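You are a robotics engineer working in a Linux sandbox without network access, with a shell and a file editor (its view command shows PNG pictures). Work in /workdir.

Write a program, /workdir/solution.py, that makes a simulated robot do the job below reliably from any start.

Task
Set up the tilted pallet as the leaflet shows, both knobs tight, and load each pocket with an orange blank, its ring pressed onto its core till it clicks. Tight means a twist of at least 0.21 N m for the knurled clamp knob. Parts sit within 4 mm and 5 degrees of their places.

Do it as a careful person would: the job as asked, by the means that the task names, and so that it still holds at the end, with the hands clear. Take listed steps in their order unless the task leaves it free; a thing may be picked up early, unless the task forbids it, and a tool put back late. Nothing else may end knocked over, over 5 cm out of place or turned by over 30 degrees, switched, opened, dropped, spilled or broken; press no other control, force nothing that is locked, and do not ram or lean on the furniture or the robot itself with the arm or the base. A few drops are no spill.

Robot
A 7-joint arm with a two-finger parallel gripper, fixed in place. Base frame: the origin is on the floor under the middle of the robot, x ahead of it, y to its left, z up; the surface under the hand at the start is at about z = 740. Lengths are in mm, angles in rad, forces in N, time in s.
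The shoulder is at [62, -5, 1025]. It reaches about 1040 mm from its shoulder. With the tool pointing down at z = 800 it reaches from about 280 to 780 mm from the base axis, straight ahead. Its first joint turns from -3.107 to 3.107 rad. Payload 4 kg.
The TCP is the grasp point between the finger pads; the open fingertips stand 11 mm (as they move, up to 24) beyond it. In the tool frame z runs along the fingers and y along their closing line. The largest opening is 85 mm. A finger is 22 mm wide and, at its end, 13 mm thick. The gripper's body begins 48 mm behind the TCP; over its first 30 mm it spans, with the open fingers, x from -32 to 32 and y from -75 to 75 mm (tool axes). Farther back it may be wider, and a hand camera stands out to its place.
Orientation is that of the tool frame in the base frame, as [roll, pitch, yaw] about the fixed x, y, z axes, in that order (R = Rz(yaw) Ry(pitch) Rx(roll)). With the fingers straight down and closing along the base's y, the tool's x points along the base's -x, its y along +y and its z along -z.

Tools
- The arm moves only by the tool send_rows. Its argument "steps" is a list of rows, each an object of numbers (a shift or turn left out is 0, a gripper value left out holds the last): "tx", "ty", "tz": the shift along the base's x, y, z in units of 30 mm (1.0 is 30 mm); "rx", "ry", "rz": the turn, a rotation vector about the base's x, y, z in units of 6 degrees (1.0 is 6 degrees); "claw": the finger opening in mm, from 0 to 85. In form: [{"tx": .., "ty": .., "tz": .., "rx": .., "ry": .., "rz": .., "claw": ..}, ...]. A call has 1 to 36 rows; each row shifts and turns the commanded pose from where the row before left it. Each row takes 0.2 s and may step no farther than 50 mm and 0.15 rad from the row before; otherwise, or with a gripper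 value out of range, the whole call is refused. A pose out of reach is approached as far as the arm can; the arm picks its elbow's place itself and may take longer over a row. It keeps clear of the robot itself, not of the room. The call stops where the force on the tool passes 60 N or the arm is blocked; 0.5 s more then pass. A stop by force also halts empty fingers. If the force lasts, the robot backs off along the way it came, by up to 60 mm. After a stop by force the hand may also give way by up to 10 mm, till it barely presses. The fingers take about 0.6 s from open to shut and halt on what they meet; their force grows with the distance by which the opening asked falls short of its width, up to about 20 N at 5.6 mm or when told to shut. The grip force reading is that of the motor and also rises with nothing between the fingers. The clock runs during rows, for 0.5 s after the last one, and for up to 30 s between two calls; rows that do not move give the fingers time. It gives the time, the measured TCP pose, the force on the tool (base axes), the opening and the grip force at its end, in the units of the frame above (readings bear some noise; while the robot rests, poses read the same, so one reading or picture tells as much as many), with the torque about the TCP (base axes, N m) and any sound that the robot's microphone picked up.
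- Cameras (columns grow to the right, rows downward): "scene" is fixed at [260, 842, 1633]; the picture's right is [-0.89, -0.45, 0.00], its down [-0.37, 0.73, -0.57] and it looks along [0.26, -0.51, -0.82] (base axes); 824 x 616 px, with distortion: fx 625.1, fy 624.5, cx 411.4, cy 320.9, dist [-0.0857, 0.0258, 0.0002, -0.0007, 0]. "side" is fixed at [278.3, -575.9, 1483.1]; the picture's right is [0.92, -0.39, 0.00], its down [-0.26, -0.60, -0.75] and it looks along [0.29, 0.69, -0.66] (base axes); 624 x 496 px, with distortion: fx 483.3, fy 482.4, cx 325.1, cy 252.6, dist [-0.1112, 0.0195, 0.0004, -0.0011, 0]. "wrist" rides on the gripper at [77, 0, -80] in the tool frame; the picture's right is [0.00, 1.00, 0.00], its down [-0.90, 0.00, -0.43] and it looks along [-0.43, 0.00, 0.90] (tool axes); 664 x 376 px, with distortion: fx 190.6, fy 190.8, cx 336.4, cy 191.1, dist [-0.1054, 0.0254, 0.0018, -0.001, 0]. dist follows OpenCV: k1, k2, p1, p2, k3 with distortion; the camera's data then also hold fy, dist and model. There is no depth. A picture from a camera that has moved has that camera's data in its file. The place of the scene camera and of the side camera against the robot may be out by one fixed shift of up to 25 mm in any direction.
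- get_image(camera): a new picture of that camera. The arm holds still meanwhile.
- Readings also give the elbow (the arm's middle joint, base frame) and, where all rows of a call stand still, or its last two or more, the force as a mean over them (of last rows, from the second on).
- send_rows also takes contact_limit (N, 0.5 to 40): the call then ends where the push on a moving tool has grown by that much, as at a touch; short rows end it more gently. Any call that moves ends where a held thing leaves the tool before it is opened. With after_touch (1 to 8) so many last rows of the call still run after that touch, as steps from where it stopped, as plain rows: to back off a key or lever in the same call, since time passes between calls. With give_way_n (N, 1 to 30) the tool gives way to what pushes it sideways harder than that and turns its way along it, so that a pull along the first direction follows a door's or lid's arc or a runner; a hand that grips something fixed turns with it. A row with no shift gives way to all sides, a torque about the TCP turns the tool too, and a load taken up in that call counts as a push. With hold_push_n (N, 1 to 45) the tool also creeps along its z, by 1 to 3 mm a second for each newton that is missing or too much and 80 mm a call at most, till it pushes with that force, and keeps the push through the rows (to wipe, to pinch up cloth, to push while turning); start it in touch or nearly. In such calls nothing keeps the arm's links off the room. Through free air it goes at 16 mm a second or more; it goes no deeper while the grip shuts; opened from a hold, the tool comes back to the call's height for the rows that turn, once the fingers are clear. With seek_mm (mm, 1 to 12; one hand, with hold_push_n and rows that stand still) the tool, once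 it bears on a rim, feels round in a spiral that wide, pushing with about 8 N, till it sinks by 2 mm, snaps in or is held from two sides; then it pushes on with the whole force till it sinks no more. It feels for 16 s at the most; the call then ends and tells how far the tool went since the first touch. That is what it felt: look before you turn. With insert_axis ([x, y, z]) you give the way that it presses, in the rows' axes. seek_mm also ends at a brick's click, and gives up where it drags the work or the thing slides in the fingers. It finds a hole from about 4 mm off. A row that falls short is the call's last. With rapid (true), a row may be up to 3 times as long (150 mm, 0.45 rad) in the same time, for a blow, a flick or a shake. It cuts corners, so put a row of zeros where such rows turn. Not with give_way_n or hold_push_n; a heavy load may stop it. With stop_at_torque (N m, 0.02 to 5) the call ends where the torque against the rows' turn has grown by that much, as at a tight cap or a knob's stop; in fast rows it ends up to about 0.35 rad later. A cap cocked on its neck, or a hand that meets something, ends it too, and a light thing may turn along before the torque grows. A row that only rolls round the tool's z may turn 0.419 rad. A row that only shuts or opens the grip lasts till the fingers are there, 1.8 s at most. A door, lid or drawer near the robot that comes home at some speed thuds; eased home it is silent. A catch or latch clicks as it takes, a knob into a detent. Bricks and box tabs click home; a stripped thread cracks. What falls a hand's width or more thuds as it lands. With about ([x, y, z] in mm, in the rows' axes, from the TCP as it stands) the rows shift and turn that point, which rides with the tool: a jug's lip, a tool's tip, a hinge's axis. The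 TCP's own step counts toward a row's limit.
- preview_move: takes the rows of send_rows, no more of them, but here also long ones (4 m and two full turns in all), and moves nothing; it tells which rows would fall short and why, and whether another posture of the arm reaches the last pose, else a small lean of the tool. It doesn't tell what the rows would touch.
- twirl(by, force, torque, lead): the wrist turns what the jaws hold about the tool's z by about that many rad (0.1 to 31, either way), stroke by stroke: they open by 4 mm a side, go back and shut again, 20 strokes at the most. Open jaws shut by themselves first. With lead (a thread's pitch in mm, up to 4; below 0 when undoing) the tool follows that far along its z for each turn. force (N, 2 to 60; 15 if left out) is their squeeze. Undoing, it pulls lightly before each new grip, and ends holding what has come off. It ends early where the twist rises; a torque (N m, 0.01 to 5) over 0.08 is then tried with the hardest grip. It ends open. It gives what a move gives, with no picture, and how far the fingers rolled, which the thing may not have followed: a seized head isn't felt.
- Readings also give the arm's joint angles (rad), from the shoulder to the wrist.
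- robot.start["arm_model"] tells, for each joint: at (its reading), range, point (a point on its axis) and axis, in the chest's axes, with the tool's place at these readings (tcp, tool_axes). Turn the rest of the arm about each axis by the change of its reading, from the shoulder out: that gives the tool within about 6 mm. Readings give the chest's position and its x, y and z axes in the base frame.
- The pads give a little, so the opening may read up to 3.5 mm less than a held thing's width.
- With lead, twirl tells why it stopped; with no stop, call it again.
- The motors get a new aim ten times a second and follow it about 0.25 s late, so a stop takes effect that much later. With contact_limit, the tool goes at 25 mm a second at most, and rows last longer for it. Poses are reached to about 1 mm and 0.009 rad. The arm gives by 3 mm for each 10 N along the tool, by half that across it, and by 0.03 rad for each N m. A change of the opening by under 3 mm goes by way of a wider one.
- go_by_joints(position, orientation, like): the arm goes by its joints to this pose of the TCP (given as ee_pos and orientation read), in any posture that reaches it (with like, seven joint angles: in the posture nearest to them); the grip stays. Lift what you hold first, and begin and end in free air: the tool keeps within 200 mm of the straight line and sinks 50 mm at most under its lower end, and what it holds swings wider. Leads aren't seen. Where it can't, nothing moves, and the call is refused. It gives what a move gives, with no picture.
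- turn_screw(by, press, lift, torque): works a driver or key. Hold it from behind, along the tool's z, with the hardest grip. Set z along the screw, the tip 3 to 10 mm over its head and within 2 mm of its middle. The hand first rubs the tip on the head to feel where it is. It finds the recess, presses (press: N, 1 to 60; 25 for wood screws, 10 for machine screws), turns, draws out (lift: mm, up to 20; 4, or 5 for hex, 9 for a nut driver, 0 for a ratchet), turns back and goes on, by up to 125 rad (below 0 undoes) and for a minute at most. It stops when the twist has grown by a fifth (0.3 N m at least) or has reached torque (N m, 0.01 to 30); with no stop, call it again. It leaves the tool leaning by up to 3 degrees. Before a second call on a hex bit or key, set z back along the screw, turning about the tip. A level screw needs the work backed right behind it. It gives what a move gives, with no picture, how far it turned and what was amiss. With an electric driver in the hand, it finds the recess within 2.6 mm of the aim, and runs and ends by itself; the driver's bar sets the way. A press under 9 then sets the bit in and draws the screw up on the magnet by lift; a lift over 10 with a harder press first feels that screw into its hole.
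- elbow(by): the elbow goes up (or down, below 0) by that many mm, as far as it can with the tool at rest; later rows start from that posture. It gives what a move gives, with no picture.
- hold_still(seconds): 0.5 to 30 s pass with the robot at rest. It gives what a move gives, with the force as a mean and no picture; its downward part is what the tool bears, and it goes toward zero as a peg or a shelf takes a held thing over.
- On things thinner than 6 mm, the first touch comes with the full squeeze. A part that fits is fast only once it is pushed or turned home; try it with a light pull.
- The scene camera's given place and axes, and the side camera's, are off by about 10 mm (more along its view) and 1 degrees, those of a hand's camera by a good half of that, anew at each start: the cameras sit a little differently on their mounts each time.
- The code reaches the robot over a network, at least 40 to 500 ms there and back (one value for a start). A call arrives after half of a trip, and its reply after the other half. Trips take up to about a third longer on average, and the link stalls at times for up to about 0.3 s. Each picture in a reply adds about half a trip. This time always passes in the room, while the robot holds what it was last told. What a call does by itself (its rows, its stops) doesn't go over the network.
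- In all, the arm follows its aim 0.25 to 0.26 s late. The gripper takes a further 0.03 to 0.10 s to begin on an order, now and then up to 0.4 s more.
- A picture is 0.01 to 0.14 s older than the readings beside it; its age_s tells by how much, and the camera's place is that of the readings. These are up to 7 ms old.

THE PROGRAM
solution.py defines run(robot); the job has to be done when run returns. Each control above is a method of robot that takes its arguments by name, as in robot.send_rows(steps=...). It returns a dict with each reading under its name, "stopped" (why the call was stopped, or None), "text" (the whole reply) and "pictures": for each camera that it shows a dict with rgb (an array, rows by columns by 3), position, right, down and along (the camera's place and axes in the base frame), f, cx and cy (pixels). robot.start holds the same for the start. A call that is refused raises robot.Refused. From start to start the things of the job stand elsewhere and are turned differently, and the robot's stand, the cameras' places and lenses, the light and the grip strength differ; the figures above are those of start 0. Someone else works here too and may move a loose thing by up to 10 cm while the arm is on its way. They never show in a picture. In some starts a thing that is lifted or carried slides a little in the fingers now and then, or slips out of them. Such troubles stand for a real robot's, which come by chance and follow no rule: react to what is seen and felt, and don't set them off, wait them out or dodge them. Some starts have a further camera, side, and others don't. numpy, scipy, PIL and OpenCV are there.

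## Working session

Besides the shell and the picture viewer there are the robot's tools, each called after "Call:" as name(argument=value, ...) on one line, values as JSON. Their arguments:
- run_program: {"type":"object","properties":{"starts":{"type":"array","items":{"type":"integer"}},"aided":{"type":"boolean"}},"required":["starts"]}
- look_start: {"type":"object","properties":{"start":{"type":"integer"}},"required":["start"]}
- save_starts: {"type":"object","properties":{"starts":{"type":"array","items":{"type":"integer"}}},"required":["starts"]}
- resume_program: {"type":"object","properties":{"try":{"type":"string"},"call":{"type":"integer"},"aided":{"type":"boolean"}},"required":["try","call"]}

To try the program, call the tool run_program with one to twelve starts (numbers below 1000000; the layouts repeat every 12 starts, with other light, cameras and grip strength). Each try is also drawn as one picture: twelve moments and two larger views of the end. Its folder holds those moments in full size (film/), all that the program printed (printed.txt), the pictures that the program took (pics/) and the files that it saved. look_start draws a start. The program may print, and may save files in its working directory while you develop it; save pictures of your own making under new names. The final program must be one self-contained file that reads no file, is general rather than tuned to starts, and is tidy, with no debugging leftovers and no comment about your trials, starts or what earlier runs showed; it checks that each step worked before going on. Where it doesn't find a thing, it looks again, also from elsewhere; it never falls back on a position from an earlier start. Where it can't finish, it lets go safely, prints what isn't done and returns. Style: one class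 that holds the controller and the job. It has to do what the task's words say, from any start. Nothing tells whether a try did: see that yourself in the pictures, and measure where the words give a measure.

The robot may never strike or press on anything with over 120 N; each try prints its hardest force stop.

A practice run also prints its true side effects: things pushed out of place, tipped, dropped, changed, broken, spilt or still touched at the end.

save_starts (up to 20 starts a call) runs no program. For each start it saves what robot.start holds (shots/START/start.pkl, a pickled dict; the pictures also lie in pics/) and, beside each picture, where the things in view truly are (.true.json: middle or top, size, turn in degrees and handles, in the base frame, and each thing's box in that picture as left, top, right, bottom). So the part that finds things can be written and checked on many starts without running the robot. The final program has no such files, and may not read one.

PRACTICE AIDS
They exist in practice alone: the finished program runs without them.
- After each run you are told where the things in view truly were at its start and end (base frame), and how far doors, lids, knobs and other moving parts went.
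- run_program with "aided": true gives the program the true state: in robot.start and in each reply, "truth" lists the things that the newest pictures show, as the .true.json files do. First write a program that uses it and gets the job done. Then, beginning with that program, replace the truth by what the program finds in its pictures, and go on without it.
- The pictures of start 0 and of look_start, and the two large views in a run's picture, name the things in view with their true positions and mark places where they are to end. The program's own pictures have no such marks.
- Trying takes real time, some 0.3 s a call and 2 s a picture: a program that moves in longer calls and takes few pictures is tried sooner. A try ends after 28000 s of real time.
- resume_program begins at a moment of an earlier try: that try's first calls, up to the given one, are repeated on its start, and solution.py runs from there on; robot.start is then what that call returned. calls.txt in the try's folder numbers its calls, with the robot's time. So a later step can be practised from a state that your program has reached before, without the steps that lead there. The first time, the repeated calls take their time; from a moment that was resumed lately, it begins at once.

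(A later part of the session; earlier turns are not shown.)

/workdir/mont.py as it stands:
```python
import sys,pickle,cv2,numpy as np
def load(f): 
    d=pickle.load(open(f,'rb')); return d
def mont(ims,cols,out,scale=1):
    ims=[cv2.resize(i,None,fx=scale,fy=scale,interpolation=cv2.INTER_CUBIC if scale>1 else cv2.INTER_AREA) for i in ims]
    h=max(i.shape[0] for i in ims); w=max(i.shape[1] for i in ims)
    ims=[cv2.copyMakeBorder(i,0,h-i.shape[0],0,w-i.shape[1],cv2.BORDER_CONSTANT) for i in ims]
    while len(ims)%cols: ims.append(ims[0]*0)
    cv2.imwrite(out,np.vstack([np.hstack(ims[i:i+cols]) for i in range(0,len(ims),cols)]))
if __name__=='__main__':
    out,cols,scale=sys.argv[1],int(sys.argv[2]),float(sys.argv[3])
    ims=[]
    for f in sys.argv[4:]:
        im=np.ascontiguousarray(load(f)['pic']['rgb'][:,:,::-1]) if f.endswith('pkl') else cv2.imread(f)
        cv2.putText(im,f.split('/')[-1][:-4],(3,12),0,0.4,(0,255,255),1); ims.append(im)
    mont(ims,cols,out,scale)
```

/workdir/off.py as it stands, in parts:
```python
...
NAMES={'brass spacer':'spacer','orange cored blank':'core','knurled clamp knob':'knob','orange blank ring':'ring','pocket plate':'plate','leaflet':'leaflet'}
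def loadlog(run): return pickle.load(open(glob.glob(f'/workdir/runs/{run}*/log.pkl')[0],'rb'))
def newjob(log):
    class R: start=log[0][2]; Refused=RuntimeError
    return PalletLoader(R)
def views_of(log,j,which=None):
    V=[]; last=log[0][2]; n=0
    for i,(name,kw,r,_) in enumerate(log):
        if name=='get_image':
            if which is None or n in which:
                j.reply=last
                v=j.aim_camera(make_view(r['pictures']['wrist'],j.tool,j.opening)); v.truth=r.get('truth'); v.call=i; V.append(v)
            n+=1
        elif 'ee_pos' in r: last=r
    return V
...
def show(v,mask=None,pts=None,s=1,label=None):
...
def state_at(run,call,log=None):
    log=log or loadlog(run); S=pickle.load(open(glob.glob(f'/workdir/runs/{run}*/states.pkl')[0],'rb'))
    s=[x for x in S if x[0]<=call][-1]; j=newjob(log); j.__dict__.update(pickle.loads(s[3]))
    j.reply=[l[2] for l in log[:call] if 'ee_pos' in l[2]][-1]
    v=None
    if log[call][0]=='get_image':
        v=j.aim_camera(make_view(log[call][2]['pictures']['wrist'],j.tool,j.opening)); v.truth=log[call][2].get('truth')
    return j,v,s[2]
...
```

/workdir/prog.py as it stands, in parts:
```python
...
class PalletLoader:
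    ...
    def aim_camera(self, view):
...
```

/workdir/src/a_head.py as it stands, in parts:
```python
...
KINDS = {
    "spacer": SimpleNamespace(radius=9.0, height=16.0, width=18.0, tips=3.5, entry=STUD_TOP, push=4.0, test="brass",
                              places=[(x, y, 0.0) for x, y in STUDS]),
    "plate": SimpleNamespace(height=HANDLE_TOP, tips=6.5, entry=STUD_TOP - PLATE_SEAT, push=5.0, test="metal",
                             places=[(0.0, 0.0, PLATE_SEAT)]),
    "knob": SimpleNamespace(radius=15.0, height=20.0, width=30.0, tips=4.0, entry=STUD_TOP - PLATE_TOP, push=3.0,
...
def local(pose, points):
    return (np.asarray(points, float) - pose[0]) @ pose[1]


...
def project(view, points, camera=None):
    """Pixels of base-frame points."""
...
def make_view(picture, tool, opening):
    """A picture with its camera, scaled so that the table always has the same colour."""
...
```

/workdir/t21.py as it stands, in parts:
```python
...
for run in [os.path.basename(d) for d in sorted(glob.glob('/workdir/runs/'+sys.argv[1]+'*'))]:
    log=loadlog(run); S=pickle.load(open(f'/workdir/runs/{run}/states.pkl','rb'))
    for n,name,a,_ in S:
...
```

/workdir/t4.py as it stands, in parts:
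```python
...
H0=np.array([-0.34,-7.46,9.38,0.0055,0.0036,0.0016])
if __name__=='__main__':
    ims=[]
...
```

Call:
run_program(starts=[24,25,26,27,28,29,30,31,32,33], aided=true)

```text
start 24: the program ran to its end; ended at 154 s after 71 calls; force stops 0; side effects: none; picture: runs/014_start24/film.png
truly, at the start (base frame, mm): pocket plate middle [624.0, 567.0, 754.0], turned -75.0 degrees; brass spacer middle [503.0, 153.0, 748.0], turned 5.0 degrees; brass spacer middle [674.0, -17.0, 748.0], turned 161.0 degrees; orange cored blank middle [500.0, 218.0, 766.0], turned 179.0 degrees; orange cored blank middle [769.0, -60.0, 766.0], turned 77.0 degrees; orange cored blank middle [473.0, -151.0, 766.0], turned 56.0 degrees; orange cored blank middle [510.0, 37.0, 766.0], turned -170.0 degrees; orange cored blank middle [798.0, 150.0, 766.0], turned -177.0 degrees; knurled clamp knob middle [490.0, 344.0, 750.0], turned 133.0 degrees; knurled clamp knob middle [463.0, 290.0, 750.0], turned 7.0 degrees; orange blank ring middle [745.0, -148.0, 756.0], turned -125.0 degrees; orange blank ring middle [587.0, -47.0, 756.0], turned -71.0 degrees; orange blank ring middle [725.0, -283.0, 756.0], turned 33.0 degrees; orange blank ring middle [617.0, -213.0, 756.0], turned 158.0 degrees; orange blank ring middle [470.0, -241.0, 756.0], turned 8.0 degrees
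truly, at the end (base frame, mm): pocket plate middle [624.0, 567.0, 754.0], turned -75.0 degrees; brass spacer middle [587.0, 103.0, 771.0], turned -132.0 degrees; brass spacer middle [680.0, 322.0, 800.0], turned -168.0 degrees; orange cored blank middle [500.0, 218.0, 766.0], turned 179.0 degrees; orange cored blank middle [769.0, -60.0, 766.0], turned 77.0 degrees; orange cored blank middle [473.0, -151.0, 766.0], turned 56.0 degrees; orange cored blank middle [510.0, 37.0, 766.0], turned -170.0 degrees; orange cored blank middle [798.0, 150.0, 766.0], turned -177.0 degrees; knurled clamp knob middle [490.0, 344.0, 750.0], turned 133.0 degrees; knurled clamp knob middle [463.0, 290.0, 750.0], turned 7.0 degrees; orange blank ring middle [745.0, -148.0, 756.0], turned -125.0 degrees; orange blank ring middle [587.0, -47.0, 756.0], turned -71.0 degrees; orange blank ring middle [725.0, -283.0, 756.0], turned 33.0 degrees; orange blank ring middle [617.0, -213.0, 756.0], turned 158.0 degrees; orange blank ring middle [470.0, -241.0, 756.0], turned 8.0 degrees
calls 72 real 175 in calls 129 seated 1

start 25: the program ran to its end; ended at 135 s after 57 calls; force stops 0; side effects: none; picture: runs/014_start25/film.png
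truly, at the start (base frame, mm): pocket plate middle [101.0, 613.0, 754.0], turned -123.0 degrees; brass spacer middle [124.0, 368.0, 748.0], turned -42.0 degrees; brass spacer middle [265.0, 335.0, 748.0], turned 15.0 degrees; orange cored blank middle [558.0, -50.0, 766.0], turned 100.0 degrees; orange cored blank middle [534.0, 226.0, 766.0], turned 9.0 degrees; orange cored blank middle [634.0, -7.0, 766.0], turned 43.0 degrees; orange cored blank middle [767.0, 3.0, 766.0], turned -110.0 degrees; orange cored blank middle [808.0, 188.0, 766.0], turned -55.0 degrees; knurled clamp knob middle [281.0, 236.0, 750.0], turned 103.0 degrees; knurled clamp knob middle [552.0, 393.0, 750.0], turned -116.0 degrees; orange blank ring middle [568.0, 84.0, 756.0], turned -62.0 degrees; orange blank ring middle [758.0, 322.0, 756.0], turned -155.0 degrees; orange blank ring middle [699.0, 218.0, 756.0], turned -179.0 degrees; orange blank ring middle [733.0, 122.0, 756.0], turned 165.0 degrees; orange blank ring middle [388.0, 125.0, 756.0], turned 41.0 degrees
truly, at the end (base frame, mm): pocket plate middle [101.0, 613.0, 754.0], turned -123.0 degrees; brass spacer middle [435.0, 257.0, 771.0], turned -82.0 degrees; brass spacer middle [286.0, 404.0, 771.0], turned 15.0 degrees; orange cored blank middle [558.0, -50.0, 766.0], turned 100.0 degrees; orange cored blank middle [534.0, 226.0, 766.0], turned 9.0 degrees; orange cored blank middle [634.0, -7.0, 766.0], turned 43.0 degrees; orange cored blank middle [767.0, 3.0, 766.0], turned -110.0 degrees; orange cored blank middle [808.0, 188.0, 766.0], turned -55.0 degrees; knurled clamp knob middle [281.0, 236.0, 750.0], turned 103.0 degrees; knurled clamp knob middle [552.0, 393.0, 750.0], turned -116.0 degrees; orange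 blank ring middle [568.0, 84.0, 756.0], turned -62.0 degrees; orange blank ring middle [758.0, 322.0, 756.0], turned -155.0 degrees; orange blank ring middle [699.0, 218.0, 756.0], turned -179.0 degrees; orange blank ring middle [733.0, 122.0, 756.0], turned 165.0 degrees; orange blank ring middle [388.0, 125.0, 756.0], turned 41.0 degrees; leaflet middle [574.0, 641.0, 873.0], turned -35.0 degrees
calls 58 real 146 in calls 108 seated 0

start 26: the program ran to its end; ended at 146 s after 57 calls; force stops 0; side effects: none; picture: runs/014_start26/film.png
truly, at the start (base frame, mm): pocket plate middle [543.0, 538.0, 754.0], turned -5.0 degrees; brass spacer middle [358.0, 150.0, 748.0], turned 150.0 degrees; brass spacer middle [473.0, -31.0, 748.0], turned 54.0 degrees; orange cored blank middle [338.0, -135.0, 766.0], turned 100.0 degrees; orange cored blank middle [424.0, 81.0, 766.0], turned -50.0 degrees; orange cored blank middle [483.0, -274.0, 766.0], turned 89.0 degrees; orange cored blank middle [799.0, -46.0, 766.0], turned -100.0 degrees; orange cored blank middle [681.0, -95.0, 766.0], turned -50.0 degrees; knurled clamp knob middle [425.0, 360.0, 750.0], turned 45.0 degrees; knurled clamp knob middle [341.0, 236.0, 750.0], turned -59.0 degrees; orange blank ring middle [386.0, -252.0, 756.0], turned -22.0 degrees; orange blank ring middle [556.0, -74.0, 756.0], turned -108.0 degrees; orange blank ring middle [644.0, -191.0, 756.0], turned -178.0 degrees; orange blank ring middle [502.0, -177.0, 756.0], turned -169.0 degrees; orange blank ring middle [702.0, -274.0, 756.0], turned 23.0 degrees
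truly, at the end (base frame, mm): pocket plate middle [543.0, 538.0, 754.0], turned -5.0 degrees; brass spacer middle [488.0, 109.0, 771.0], turned 156.0 degrees; brass spacer middle [488.0, 287.0, 771.0], turned 84.0 degrees; orange cored blank middle [338.0, -135.0, 766.0], turned 100.0 degrees; orange cored blank middle [424.0, 81.0, 766.0], turned -50.0 degrees; orange cored blank middle [483.0, -274.0, 766.0], turned 89.0 degrees; orange cored blank middle [799.0, -46.0, 766.0], turned -100.0 degrees; orange cored blank middle [681.0, -95.0, 766.0], turned -50.0 degrees; knurled clamp knob middle [425.0, 360.0, 750.0], turned 45.0 degrees; knurled clamp knob middle [341.0, 236.0, 750.0], turned -59.0 degrees; orange blank ring middle [386.0, -252.0, 756.0], turned -22.0 degrees; orange blank ring middle [556.0, -74.0, 756.0], turned -108.0 degrees; orange blank ring middle [644.0, -191.0, 756.0], turned -178.0 degrees; orange blank ring middle [502.0, -177.0, 756.0], turned -169.0 degrees; orange blank ring middle [702.0, -274.0, 756.0], turned 23.0 degrees; leaflet middle [872.0, 318.0, 873.0], turned -97.0 degrees
calls 58 real 163 in calls 119 seated 0

start 27: the program ran to its end; ended at 426 s after 199 calls; force stops 0; side effects: gp cored3 is still touched; picture: runs/014_start27/film.png
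truly, at the start (base frame, mm): pocket plate middle [139.0, 651.0, 754.0], turned -97.0 degrees; brass spacer middle [229.0, 481.0, 748.0], turned 119.0 degrees; brass spacer middle [332.0, 558.0, 748.0], turned -69.0 degrees; orange cored blank middle [453.0, 111.0, 766.0], turned 77.0 degrees; orange cored blank middle [655.0, 275.0, 766.0], turned 133.0 degrees; orange cored blank middle [635.0, 50.0, 766.0], turned -154.0 degrees; orange cored blank middle [659.0, 154.0, 766.0], turned 8.0 degrees; orange cored blank middle [711.0, 359.0, 766.0], turned 167.0 degrees; knurled clamp knob middle [329.0, 308.0, 750.0], turned -140.0 degrees; knurled clamp knob middle [431.0, 252.0, 750.0], turned 26.0 degrees; orange blank ring middle [533.0, 30.0, 756.0], turned -157.0 degrees; orange blank ring middle [544.0, 170.0, 756.0], turned 87.0 degrees; orange blank ring middle [512.0, 528.0, 756.0], turned -76.0 degrees; orange blank ring middle [771.0, 62.0, 756.0], turned 2.0 degrees; orange blank ring middle [770.0, 235.0, 756.0], turned -161.0 degrees
truly, at the end (base frame, mm): pocket plate middle [453.0, 382.0, 810.0], turned -45.0 degrees; brass spacer middle [393.0, 496.0, 799.0], turned 59.0 degrees; brass spacer middle [566.0, 324.0, 799.0], turned -144.0 degrees; orange cored blank middle [426.0, 161.0, 766.0], turned 145.0 degrees; orange cored blank middle [426.0, 362.0, 802.0], turned 174.0 degrees; orange cored blank middle [346.0, 206.0, 766.0], turned 34.0 degrees; orange cored blank middle [143.0, 104.0, 73.0], turned 29.0 degrees; orange cored blank middle [511.0, 287.0, 816.0], turned 155.0 degrees; knurled clamp knob middle [351.0, 421.0, 776.0], turned 51.0 degrees; knurled clamp knob middle [489.0, 281.0, 780.0], turned 125.0 degrees; orange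 blank ring middle [533.0, 30.0, 756.0], turned -157.0 degrees; orange blank ring middle [544.0, 170.0, 756.0], turned 87.0 degrees; orange blank ring middle [512.0, 528.0, 756.0], turned -76.0 degrees; orange blank ring middle [771.0, 62.0, 756.0], turned 2.0 degrees; orange blank ring middle [770.0, 235.0, 756.0], turned -161.0 degrees; leaflet middle [725.0, 588.0, 873.0], turned -39.0 degrees
calls 200 real 415 in calls 354 seated 3

start 28: the program ran to its end; ended at 480 s after 206 calls; force stops 0; side effects: none; picture: runs/014_start28/film.png
truly, at the start (base frame, mm): pocket plate middle [148.0, 733.0, 754.0], turned -21.0 degrees; brass spacer middle [480.0, 558.0, 748.0], turned -89.0 degrees; brass spacer middle [528.0, 543.0, 748.0], turned 107.0 degrees; orange cored blank middle [209.0, 464.0, 766.0], turned 139.0 degrees; orange cored blank middle [599.0, 224.0, 766.0], turned 10.0 degrees; orange cored blank middle [699.0, 187.0, 766.0], turned 142.0 degrees; orange cored blank middle [831.0, 310.0, 766.0], turned 2.0 degrees; orange cored blank middle [602.0, 446.0, 766.0], turned -159.0 degrees; knurled clamp knob middle [292.0, 326.0, 750.0], turned 108.0 degrees; knurled clamp knob middle [251.0, 399.0, 750.0], turned 65.0 degrees; orange blank ring middle [523.0, 55.0, 756.0], turned 71.0 degrees; orange blank ring middle [692.0, 346.0, 756.0], turned 147.0 degrees; orange blank ring middle [620.0, 98.0, 756.0], turned 11.0 degrees; orange blank ring middle [442.0, 152.0, 756.0], turned 105.0 degrees; orange blank ring middle [506.0, 260.0, 756.0], turned -148.0 degrees
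truly, at the end (base frame, mm): pocket plate middle [382.0, 453.0, 810.0], turned -45.0 degrees; brass spacer middle [496.0, 394.0, 799.0], turned -87.0 degrees; brass spacer middle [323.0, 566.0, 799.0], turned 137.0 degrees; orange cored blank middle [249.0, 419.0, 768.0], turned 115.0 degrees; orange cored blank middle [439.0, 438.0, 825.0], turned 117.0 degrees; orange cored blank middle [624.0, 345.0, 767.0], turned 175.0 degrees; orange cored blank middle [681.0, 354.0, 798.0], turned 17.0 degrees; orange cored blank middle [544.0, 458.0, 768.0], turned -45.0 degrees; knurled clamp knob middle [281.0, 387.0, 750.0], turned 157.0 degrees; knurled clamp knob middle [330.0, 309.0, 750.0], turned 173.0 degrees; orange blank ring middle [523.0, 55.0, 756.0], turned 71.0 degrees; orange blank ring middle [692.0, 346.0, 756.0], turned 147.0 degrees; orange blank ring middle [620.0, 98.0, 756.0], turned 11.0 degrees; orange blank ring middle [442.0, 152.0, 756.0], turned 105.0 degrees; orange blank ring middle [506.0, 260.0, 756.0], turned -148.0 degrees; leaflet middle [608.0, 726.0, 873.0], turned -49.0 degrees
calls 207 real 430 in calls 367 seated 3

start 29: the program ran to its end; ended at 656 s after 329 calls; force stops 3, the hardest at 86 N; side effects: gp knob0 on the floor; gp plain4 on the floor; picture: runs/014_start29/film.png
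truly, at the start (base frame, mm): pocket plate middle [31.0, 681.0, 754.0], turned -147.0 degrees; brass spacer middle [116.0, 564.0, 748.0], turned -127.0 degrees; brass spacer middle [447.0, 593.0, 748.0], turned 49.0 degrees; orange cored blank middle [402.0, 143.0, 766.0], turned -112.0 degrees; orange cored blank middle [723.0, 93.0, 766.0], turned -87.0 degrees; orange cored blank middle [514.0, 110.0, 766.0], turned 65.0 degrees; orange cored blank middle [534.0, 260.0, 766.0], turned 93.0 degrees; orange cored blank middle [572.0, 435.0, 766.0], turned 177.0 degrees; knurled clamp knob middle [80.0, 422.0, 750.0], turned -160.0 degrees; knurled clamp knob middle [438.0, 523.0, 750.0], turned 28.0 degrees; orange blank ring middle [592.0, 54.0, 756.0], turned 125.0 degrees; orange blank ring middle [307.0, 258.0, 756.0], turned -45.0 degrees; orange blank ring middle [756.0, 338.0, 756.0], turned -103.0 degrees; orange blank ring middle [616.0, 154.0, 756.0], turned 159.0 degrees; orange blank ring middle [648.0, 273.0, 756.0], turned 30.0 degrees
truly, at the end (base frame, mm): pocket plate middle [312.0, 452.0, 810.0], turned -45.0 degrees; brass spacer middle [253.0, 566.0, 799.0], turned -158.0 degrees; brass spacer middle [425.0, 394.0, 799.0], turned 50.0 degrees; orange cored blank middle [289.0, 430.0, 796.0], turned -81.0 degrees; orange cored blank middle [360.0, 360.0, 797.0], turned -38.0 degrees; orange cored blank middle [369.0, 439.0, 816.0], turned 158.0 degrees; orange cored blank middle [558.0, 203.0, 768.0], turned 100.0 degrees; orange cored blank middle [185.0, 412.0, 768.0], turned 129.0 degrees; knurled clamp knob middle [-3292.0, -1417.0, 15.0], turned -142.0 degrees; knurled clamp knob middle [427.0, 597.0, 750.0], turned -22.0 degrees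; orange blank ring middle [354.0, 355.0, 822.0], turned 163.0 degrees; orange blank ring middle [307.0, 258.0, 756.0], turned -45.0 degrees; orange blank ring middle [756.0, 338.0, 756.0], turned -103.0 degrees; orange blank ring middle [364.0, 434.0, 841.0], turned -134.0 degrees; orange blank ring middle [-212.0, 1802.0, 28.0], turned 141.0 degrees; leaflet middle [523.0, 742.0, 873.0], turned -42.0 degrees
calls 330 real 603 in calls 529 seated 8

start 30: the program ran to its end; ended at 135 s after 56 calls; force stops 0; side effects: none; picture: runs/014_start30/film.png
truly, at the start (base frame, mm): pocket plate middle [598.0, 574.0, 754.0], turned 98.0 degrees; brass spacer middle [741.0, 332.0, 748.0], turned -176.0 degrees; brass spacer middle [400.0, -121.0, 748.0], turned -138.0 degrees; orange cored blank middle [374.0, 42.0, 766.0], turned -13.0 degrees; orange cored blank middle [562.0, -48.0, 766.0], turned -4.0 degrees; orange cored blank middle [383.0, -211.0, 766.0], turned 24.0 degrees; orange cored blank middle [665.0, 112.0, 766.0], turned -47.0 degrees; orange cored blank middle [656.0, -14.0, 766.0], turned -4.0 degrees; knurled clamp knob middle [448.0, 295.0, 750.0], turned 2.0 degrees; knurled clamp knob middle [426.0, 350.0, 750.0], turned 31.0 degrees; orange blank ring middle [378.0, -45.0, 756.0], turned -80.0 degrees; orange blank ring middle [459.0, -19.0, 756.0], turned -7.0 degrees; orange blank ring middle [845.0, -139.0, 756.0], turned -72.0 degrees; orange blank ring middle [535.0, -154.0, 756.0], turned -160.0 degrees; orange blank ring middle [627.0, -150.0, 756.0], turned -164.0 degrees
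truly, at the end (base frame, mm): pocket plate middle [598.0, 574.0, 754.0], turned 98.0 degrees; brass spacer middle [490.0, 78.0, 773.0], turned 109.0 degrees; brass spacer middle [524.0, -46.0, 749.0], turned -85.0 degrees; orange cored blank middle [374.0, 42.0, 766.0], turned -13.0 degrees; orange cored blank middle [570.0, -51.0, 766.0], turned -4.0 degrees; orange cored blank middle [383.0, -211.0, 766.0], turned 24.0 degrees; orange cored blank middle [665.0, 112.0, 766.0], turned -47.0 degrees; orange cored blank middle [656.0, -14.0, 766.0], turned -4.0 degrees; knurled clamp knob middle [448.0, 295.0, 750.0], turned 2.0 degrees; knurled clamp knob middle [426.0, 350.0, 750.0], turned 31.0 degrees; orange blank ring middle [378.0, -45.0, 756.0], turned -80.0 degrees; orange blank ring middle [459.0, -19.0, 756.0], turned -7.0 degrees; orange blank ring middle [845.0, -139.0, 756.0], turned -72.0 degrees; orange blank ring middle [535.0, -154.0, 756.0], turned -160.0 degrees; orange blank ring middle [627.0, -150.0, 756.0], turned -164.0 degrees; leaflet middle [867.0, 292.0, 873.0], turned -90.0 degrees
calls 57 real 149 in calls 112 seated 0

start 31: the program ran to its end; ended at 503 s after 247 calls; force stops 0; side effects: none; picture: runs/014_start31/film.png
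truly, at the start (base frame, mm): pocket plate middle [189.0, 655.0, 754.0], turned -45.0 degrees; brass spacer middle [450.0, 337.0, 748.0], turned 175.0 degrees; brass spacer middle [248.0, 445.0, 748.0], turned -164.0 degrees; orange cored blank middle [450.0, 221.0, 766.0], turned 173.0 degrees; orange cored blank middle [810.0, 311.0, 766.0], turned 155.0 degrees; orange cored blank middle [753.0, 103.0, 766.0], turned 38.0 degrees; orange cored blank middle [738.0, 240.0, 766.0], turned 103.0 degrees; orange cored blank middle [691.0, -25.0, 766.0], turned 173.0 degrees; knurled clamp knob middle [273.0, 390.0, 750.0], turned 11.0 degrees; knurled clamp knob middle [626.0, 249.0, 750.0], turned -73.0 degrees; orange blank ring middle [648.0, 56.0, 756.0], turned -39.0 degrees; orange blank ring middle [535.0, 166.0, 756.0], turned -11.0 degrees; orange blank ring middle [617.0, 539.0, 756.0], turned 101.0 degrees; orange blank ring middle [880.0, 105.0, 756.0], turned 140.0 degrees; orange blank ring middle [754.0, 407.0, 756.0], turned -95.0 degrees
truly, at the end (base frame, mm): 
calls 248 real 476 in calls 379 seated 4

start 32: the program ran to its end; ended at 435 s after 218 calls; force stops 1, the hardest at 60 N; side effects: gp cored4 on the floor; picture: runs/014_start32/film.png
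truly, at the start (base frame, mm): pocket plate middle [576.0, 240.0, 754.0], turned -92.0 degrees; brass spacer middle [349.0, 64.0, 748.0], turned 92.0 degrees; brass spacer middle [435.0, -163.0, 748.0], turned -144.0 degrees; orange cored blank middle [514.0, -419.0, 766.0], turned -86.0 degrees; orange cored blank middle [543.0, -335.0, 766.0], turned -113.0 degrees; orange cored blank middle [460.0, -526.0, 766.0], turned 6.0 degrees; orange cored blank middle [364.0, -566.0, 766.0], turned 116.0 degrees; orange cored blank middle [664.0, -307.0, 766.0], turned 13.0 degrees; knurled clamp knob middle [455.0, -347.0, 750.0], turned -81.0 degrees; knurled clamp knob middle [676.0, -180.0, 750.0], turned -165.0 degrees; orange blank ring middle [454.0, -655.0, 756.0], turned -85.0 degrees; orange blank ring middle [537.0, -528.0, 756.0], turned -5.0 degrees; orange blank ring middle [380.0, -379.0, 756.0], turned 69.0 degrees; orange blank ring middle [673.0, -617.0, 756.0], turned -77.0 degrees; orange blank ring middle [764.0, -435.0, 756.0], turned 67.0 degrees; leaflet middle [875.0, -151.0, 873.0], turned -86.0 degrees
truly, at the end (base frame, mm): pocket plate middle [540.0, -101.0, 810.0], turned -90.0 degrees; brass spacer middle [579.0, 22.0, 799.0], turned 78.0 degrees; brass spacer middle [579.0, -222.0, 799.0], turned -173.0 degrees; orange cored blank middle [575.0, -378.0, 768.0], turned -151.0 degrees; orange cored blank middle [213.0, -43.0, 72.0], turned -20.0 degrees; orange cored blank middle [512.0, -201.0, 808.0], turned 19.0 degrees; orange cored blank middle [401.0, 36.0, 768.0], turned -83.0 degrees; orange cored blank middle [-1064.0, -81.0, 28.0], turned -64.0 degrees; knurled clamp knob middle [556.0, -48.0, 799.0], turned -55.0 degrees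; knurled clamp knob middle [496.0, -201.0, 776.0], turned -14.0 degrees; orange blank ring middle [454.0, -655.0, 756.0], turned -85.0 degrees; orange blank ring middle [537.0, -528.0, 756.0], turned -5.0 degrees; orange blank ring middle [380.0, -379.0, 756.0], turned 69.0 degrees; orange blank ring middle [673.0, -617.0, 756.0], turned -77.0 degrees; orange blank ring middle [764.0, -435.0, 756.0], turned 67.0 degrees; leaflet middle [875.0, -151.0, 873.0], turned -86.0 degrees
calls 219 real 419 in calls 365 seated 3

start 33: the program ran to its end; ended at 1198 s after 376 calls; force stops 0; side effects: gp cored0 on the floor; gp cored1 on the floor; picture: runs/014_start33/film.png
truly, at the start (base frame, mm): pocket plate middle [239.0, 643.0, 754.0], turned 27.0 degrees; brass spacer middle [364.0, 299.0, 748.0], turned -106.0 degrees; brass spacer middle [164.0, 439.0, 748.0], turned -62.0 degrees; orange cored blank middle [675.0, 279.0, 766.0], turned 179.0 degrees; orange cored blank middle [543.0, 33.0, 766.0], turned -162.0 degrees; orange cored blank middle [851.0, 342.0, 766.0], turned 5.0 degrees; orange cored blank middle [699.0, 129.0, 766.0], turned 53.0 degrees; orange cored blank middle [616.0, 423.0, 766.0], turned 65.0 degrees; knurled clamp knob middle [246.0, 411.0, 750.0], turned -127.0 degrees; knurled clamp knob middle [418.0, 221.0, 750.0], turned 48.0 degrees; orange blank ring middle [460.0, 112.0, 756.0], turned 174.0 degrees; orange blank ring middle [747.0, 230.0, 756.0], turned -41.0 degrees; orange blank ring middle [568.0, 506.0, 756.0], turned 81.0 degrees; orange blank ring middle [564.0, 162.0, 756.0], turned -152.0 degrees; orange blank ring middle [653.0, 54.0, 756.0], turned 2.0 degrees
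truly, at the end (base frame, mm): pocket plate middle [452.0, 383.0, 811.0], turned -45.0 degrees; brass spacer middle [393.0, 495.0, 799.0], turned -90.0 degrees; brass spacer middle [566.0, 323.0, 799.0], turned -106.0 degrees; orange cored blank middle [2547.0, -2965.0, 28.0], turned 123.0 degrees; orange cored blank middle [-94.0, -1042.0, 28.0], turned 64.0 degrees; orange cored blank middle [311.0, 242.0, 766.0], turned -91.0 degrees; orange cored blank middle [441.0, 441.0, 817.0], turned 39.0 degrees; orange cored blank middle [196.0, 44.0, 72.0], turned -46.0 degrees; knurled clamp knob middle [492.0, 278.0, 775.0], turned 123.0 degrees; knurled clamp knob middle [418.0, 352.0, 775.0], turned -148.0 degrees; orange blank ring middle [396.0, 132.0, 756.0], turned 97.0 degrees; orange blank ring middle [747.0, 230.0, 756.0], turned -41.0 degrees; orange blank ring middle [568.0, 506.0, 756.0], turned 81.0 degrees; orange blank ring middle [564.0, 162.0, 756.0], turned -152.0 degrees; orange blank ring middle [653.0, 54.0, 756.0], turned 2.0 degrees
calls 377 real 1506 in calls 1425 seated 4
```

```bash
cd /workdir && cp prog.py solution_prev.py; for d in runs/014*; do echo "# $d"; grep -h -E "^DROP" $d/trace.txt | sed 's/  */ /g;s/DROP //;s/\. / /g;s/\.\]/]/g'; done; python3 - <<'E'
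from off import *
for run,c in (('013_start33',40),('013_start34',193),('013_start35',156),('013_start35',182),('013_start39',252),('013_start42',180),('012_start28',153),('011_start24',245)):
    log=loadlog(run); r=log[c][2]; p=log[c-1][2]; st=log[c][1]['steps']
    print(run,c,'from',p.get('ee_pos'),'stop',r['ee_pos'],'t %.1f'%(r['time']-p['time']),len(st),r['stopped'][:90],r.get('heard'))
E
```

```text
# runs/014_start24
# runs/014_start25
31 spacer 0.56 from [-93 -22 51] h 84 to [-83 -63 8] z 771.0 tilt 17 moved 28 BAD
50 spacer 1.00 from [123 33 54] h 103 to [126 -62 8] z 771.0 tilt 17 moved 77 BAD
# runs/014_start26
30 spacer 0.87 from [-94 36 53] h 103 to [-87 -62 8] z 771.0 tilt 17 moved 81 BAD
50 spacer 0.74 from [101 -4 58] h 96 to [ 91 -62 8] z 771.0 tilt 17 moved 42 BAD
# runs/014_start27
76 knob 0.79 from [-111 16 59] h 103 to [-99 -53 10] z 776.0 tilt 163 moved 53 BAD
96 knob 0.82 from [123 33 54] h 104 to [118 -0 30] z 811.0 tilt 17 moved 25 BAD
118 core 0.79 from [ 3 49 70] h 124 to [ -22 -616 -551] z 73.0 tilt 90 moved 452 BAD
136 core 0.59 from [122 -47 48] h 74 to [ 138 -181 39] z 766.0 tilt 180 moved 127 BAD
155 core 0.71 from [25 -3 65] h 104 to [ 49 -205 46] z 766.0 tilt 180 moved 188 BAD
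173 core 0.88 from [ 0 -32 49] h 80 to [ -5 -35 31] z 802.0 tilt 66 moved 5 BAD
192 core 0.80 from [108 -11 54] h 91 to [109 -24 43] z 816.0 tilt 40 moved 9 BAD
# runs/014_start28
78 knob 0.40 from [-32 -65 50] h 71 to [ -25 -131 6] z 750.0 tilt 180 moved 51 BAD
99 knob 0.78 from [80 7 51] h 93 to [ 65 -150 13] z 750.0 tilt 180 moved 139 BAD
119 core 0.52 from [154 83 47] h 112 to [248 84 -41] z 768.0 tilt 90 moved 98 BAD
140 core 0.82 from [82 37 49] h 100 to [53 31 35] z 825.0 tilt 23 moved 29 BAD
159 core 0.94 from [-99 -34 44] h 75 to [ -70 -125 24] z 768.0 tilt 90 moved 86 BAD
180 core 0.58 from [50 52 61] h 116 to [111 100 -46] z 768.0 tilt 90 moved 99 BAD
199 core 0.38 from [266 128 -9] h 71 to [281 131 -24] z 798.0 tilt 0 moved 17 BAD
# runs/014_start29
96 knob 0.75 from [-129 12 60] h 103 to [-128 -8 29] z 808.0 tilt 17 moved 10 BAD
115 knob 0.26 from [ 61 118 26] h 102 to [-20 157 -83] z 750.0 tilt 180 moved 107 BAD
138 core 0.44 from [144 58 49] h 106 to [351 -16 -10] z 768.0 tilt 90 moved 214 BAD
159 core 0.48 from [225 -3 32] h 72 to [244 -7 -15] z 766.0 tilt 0 moved 21 OK
185 core 0.96 from [-100 -34 44] h 75 to [-97 -41 35] z 804.0 tilt 69 moved 5 BAD
206 core 0.43 from [272 70 10] h 73 to [289 77 -41] z 766.0 tilt 0 moved 28 OK
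232 core 0.32 from [221 59 12] h 71 to [236 53 -34] z 766.0 tilt 0 moved 17 OK
262 ring 0.45 from [246 44 25] h 80 to [252 -6 -26] z 756.0 tilt 0 moved 33 OK
290 ring 0.67 from [81 44 97] h 148 to [-523 399 -914] z 28.0 tilt 90 moved 879 BAD
313 ring 0.18 from [421 -55 46] h 70 to [429 -76 -4] z 756.0 tilt 0 moved 9 OK
# runs/014_start30
30 spacer 0.34 from [204 -31 39] h 70 to [246 -35 -24] z 749.0 tilt 90 moved 45 BAD
49 spacer 0.89 from [111 45 50] h 103 to [122 -60 9] z 773.0 tilt 80 moved 89 BAD
# runs/014_start31
76 knob 0.13 from [-133 -147 75] h 70 to [-145 -181 23] z 750.0 tilt 0 moved 21 OK
86 knob 0.39 from [-142 -89 57] h 70 to [-143 -115 2] z 750.0 tilt 0 moved 8 OK
98 knob 0.77 from [-126 20 58] h 103 to [-99 -51 18] z 784.0 tilt 128 moved 62 BAD
116 knob 0.36 from [183 0 42] h 82 to [202 36 -45] z 750.0 tilt 180 moved 62 BAD
135 core 0.32 from [ 73 -92 59] h 71 to [ 82 -111 18] z 766.0 tilt 0 moved 12 OK
166 core 0.51 from [ 67 -27 48] h 80 to [ 78 -200 46] z 766.0 tilt 180 moved 165 BAD
185 core 0.90 from [-82 -14 78] h 113 to [ -51 -184 41] z 766.0 tilt 180 moved 154 BAD
207 core 0.51 from [120 28 52] h 100 to [463 -3 -15] z 767.0 tilt 90 moved 344 BAD
227 core 0.54 from [178 58 45] h 103 to [273 63 -35] z 768.0 tilt 90 moved 100 BAD
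248 ring 0.45 [106.7 -48.1 55.1] not seen
# runs/014_start32
96 knob 0.82 from [-82 35 53] h 103 to [-51 10 14] z 799.0 tilt 77 moved 33 BAD
115 knob 0.72 from [115 57 46] h 103 to [101 -54 10] z 776.0 tilt 163 moved 96 BAD
133 core 0.94 from [-50 38 65] h 116 to [ -49 -134 27] z 768.0 tilt 90 moved 153 BAD
152 core 0.32 from [234 8 39] h 82 to [278 19 -21] z 768.0 tilt 90 moved 52 BAD
171 core 0.65 from [-33 38 73] h 123 to [-136 -147 31] z 768.0 tilt 90 moved 193 BAD
191 core 0.85 from [ 17 -25 50] h 83 to [ -57 -534 -578] z 72.0 tilt 0 moved 308 BAD
211 core 0.99 from [101 -34 44] h 74 to [101 -29 36] z 808.0 tilt 22 moved 8 BAD
# runs/014_start33
82 knob 0.51 from [-17 -28 49] h 80 to [ 0 -54 14] z 780.0 tilt 78 moved 23 BAD
104 knob 1.00 from [122 33 54] h 103 to [100 -54 10] z 776.0 tilt 163 moved 73 BAD
134 core 0.83 from [ 1 31 70] h 119 to [ 152 -238 57] z 766.0 tilt 0 moved 295 OK
163 core 0.67 from [98 57 52] h 109 to [ 621 -1564 -302] z 28.0 tilt 90 moved 1535 BAD
187 core 0.84 from [-90 -7 80] h 116 to [ 58 -623 -550] z 72.0 tilt 0 moved 426 BAD
207 core 0.52 from [119 124 32] h 110 to [130 107 -50] z 766.0 tilt 0 moved 13 OK
369 ring 0.41 from [124 -75 60] h 77 to [ 137 -224 43] z 756.0 tilt 180 moved 138 BAD
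013_start33 40 from [163.1, 439.1, 797.4] stop [522.2, 331.9, 867.2] t 4.9 21 stopped in row 19: the held thing left the tool; the commanded pose is now the measured on None
013_start34 193 from [543.5, 67.1, 830.4] stop [520.2, 166.5, 873.8] t 2.6 20 stopped in row 8: the held thing left the tool; the commanded pose is now the measured one None
013_start35 156 from [516.7, 66.6, 803.2] stop [516.9, 68.2, 833.3] t 2.3 4 stopped in row 4: the held thing left the tool; the commanded pose is now the measured one None
013_start35 182 from [638.2, 471.0, 834.9] stop [562.7, 478.2, 883.2] t 2.4 23 stopped in row 8: the held thing left the tool; the commanded pose is now the measured one None
013_start39 252 from [770.0, 60.6, 800.3] stop [624.0, 239.2, 859.3] t 3.9 28 stopped in row 15: the held thing left the tool; the commanded pose is now the measured on None
013_start42 180 from [655.2, -14.0, 832.5] stop [620.5, 57.3, 917.8] t 2.5 20 stopped in row 8: the held thing left the tool; the commanded pose is now the measured one None
012_start28 153 from [208.5, 463.4, 833.3] stop [253.2, 478.7, 877.3] t 2.4 10 stopped in row 8: the held thing left the tool; the commanded pose is now the measured one None
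011_start24 245 from [470.5, -240.3, 798.6] stop [617.8, -32.7, 853.3] t 2.8 18 stopped in row 10: the held thing left the tool; the commanded pose is now the measured on None
```

```bash
cd /workdir && python3 - <<'E'
from off import *
for run,c in (('013_start33',40),('013_start34',193),('013_start35',156),('013_start35',182),('013_start39',252),('013_start42',180),('012_start28',153),('011_start24',245)):
    log=loadlog(run); r=log[c][2]; p=log[c-1][2]; st=log[c][1]['steps']; j,_,_=state_at(run,c,log)
    before={(t['name'],tuple(np.round(np.array(t['centre'][:2])/12))) for l in log[:c] for t in l[2].get('truth',[])}
    bl=[(t['name'],np.array(t['centre'])) for l in log[:c-1] for t in l[2].get('truth',[])]
    new={}
    for l in log[c+1:c+14]:
        for t in l[2].get('truth',[]):
            if t['centre'][2]<770 and all(n!=t['name'] or np.linalg.norm(cc-t['centre'])>4 for n,cc in bl): new.setdefault(tuple(np.round(np.array(t['centre'][:2])/20)),(NAMES[t['name']],t['centre'],t['tilt']))
    path=np.array(p['ee_pos'])+np.cumsum([[s.get(k,0)*30 for k in('tx','ty','tz')] for s in st],0)
    out=[]
    for k,cc,tl in new.values():
        d=np.linalg.norm(path[:,:2]-cc[:2],axis=1); i=d.argmin(); out.append((k,cc,tl,'row',int(i)+1,'of',len(st),'off %.0f'%d[i],'z %.0f'%path[i,2],'pal',local(j.pallet,cc).round()[:2]))
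    print(run,c,p['ee_pos'],r['stopped'][11:17],out)
E
```

```text
013_start33 40 [163.1, 439.1, 797.4] row 19 [('spacer', [287.0, 567.0, 749.0], 90, 'row', 7, 'of', 21, 'off 130', 'z 835', 'pal', array([-247.,   -6.]))]
013_start34 193 [543.5, 67.1, 830.4] row 8: [('core', [532.0, 123.0, 766.0], 0, 'row', 5, 'of', 20, 'off 10', 'z 872', 'pal', array([ 240., -135.]))]
013_start35 156 [516.7, 66.6, 803.2] row 4: [('core', [517.0, 62.0, 766.0], 0, 'row', 1, 'of', 4, 'off 5', 'z 811', 'pal', array([ 421., -187.]))]
013_start35 182 [638.2, 471.0, 834.9] row 8: [('core', [593.0, 490.0, 766.0], 0, 'row', 4, 'of', 23, 'off 12', 'z 874', 'pal', array([173., 153.]))]
013_start39 252 [770.0, 60.6, 800.3] row 15 [('ring', [674.0, 138.0, 756.0], 0, 'row', 7, 'of', 28, 'off 36', 'z 840', 'pal', array([328., -33.]))]
013_start42 180 [655.2, -14.0, 832.5] row 8: []
012_start28 153 [208.5, 463.4, 833.3] row 8: [('core', [170.0, 483.0, 766.0], 0, 'row', 2, 'of', 10, 'off 43', 'z 873', 'pal', array([-171., -136.]))]
011_start24 245 [470.5, -240.3, 798.6] row 10 [('ring', [563.0, -183.0, 756.0], 0, 'row', 4, 'of', 18, 'off 26', 'z 839', 'pal', array([383., -91.]))]
```

```bash
cd /workdir && cat > stray.py <<'E'
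from off import *
import os
def strays(pat='014'):
    out=[]
    for run in [os.path.basename(d) for d in sorted(glob.glob(f'/workdir/runs/{pat}*'))]:
        log=loadlog(run); S=pickle.load(open(f'/workdir/runs/{run}/states.pkl','rb'))
        for n,name,a,st in S:
            if name!='stray' or a[1]['centre'][2]<700: continue
            calls=[n-1]+[i for i in range(n,min(n+14,len(log))) if log[i][0]=='get_image'][:4]; pics=[]
            for c in calls:
                pics.append((log[c][2]['pictures']['wrist'],[l[2] for l in log[:c] if 'ee_pos' in l[2]][-1],log[c][2]['truth']))
            out.append(dict(run=run,n=n,kind=a[0],t=a[1],state=st,start=log[0][2],pics=pics))
    return out
def job_of(s):
    j=newjob([(0,0,s['start'])]); j.__dict__.update(pickle.loads(s['state'])); V=[]
    for pic,reply,truth in s['pics']:
        j.reply=reply; v=j.aim_camera(make_view(pic,j.tool,j.opening)); v.truth=truth; V.append(v)
    return j,V
def cut(v,c,pts=None,label='',size=60,mask=None):
    d=np.linalg.norm(v.camera[0]-c); s=4
    im=show(v,mask,pts,s=s); m=(project(v,np.array(c))*s).astype(int); h=int(size*190/d*s)
    im=cv2.copyMakeBorder(im,1000,1000,1000,1000,0); m=np.clip(m,-500,3000)+1000
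    im=cv2.resize(im[m[1]-h:m[1]+h,m[0]-h:m[0]+h],(200,200),interpolation=cv2.INTER_AREA); cv2.putText(im,label,(2,12),0,0.4,(0,255,255),1); return im
if __name__=='__main__':
    S=strays(); pickle.dump(S,open('strays.pkl','wb')); print([(i,s['kind'],s['t']['tilt']) for i,s in enumerate(S)])
E
python3 stray.py; cat > t24.py <<'E'
from stray import *
S=pickle.load(open('strays.pkl','rb')); ims=[]
want=[('core',180),('core',90),('knob',180),('ring',180),('spacer',90),('spacer',17),('knob',163)]
for k,tl in want:
    i,s=[(i,s) for i,s in enumerate(S) if s['kind']==k and s['t']['tilt']==tl][0]; j,V=job_of(s)
    for v in V: ims.append(cut(v,s['t']['centre'],label=f'{i} {k} {tl}',size=KINDS[k].radius*2.2))
mont(ims,5,'v/m.png')
E
python3 t24.py
```

```text
[(0, 'spacer', 17), (1, 'spacer', 17), (2, 'spacer', 17), (3, 'spacer', 17), (4, 'knob', 163), (5, 'knob', 17), (6, 'core', 180), (7, 'core', 180), (8, 'core', 66), (9, 'core', 40), (10, 'knob', 180), (11, 'knob', 180), (12, 'core', 90), (13, 'core', 23), (14, 'core', 90), (15, 'core', 90), (16, 'core', 0), (17, 'knob', 17), (18, 'knob', 180), (19, 'core', 90), (20, 'core', 69), (21, 'spacer', 90), (22, 'spacer', 80), (23, 'knob', 128), (24, 'knob', 180), (25, 'core', 180), (26, 'core', 180), (27, 'core', 90), (28, 'core', 90), (29, 'knob', 77), (30, 'knob', 163), (31, 'core', 90), (32, 'core', 90), (33, 'core', 90), (34, 'core', 22), (35, 'knob', 78), (36, 'knob', 163), (37, 'ring', 180)]
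```

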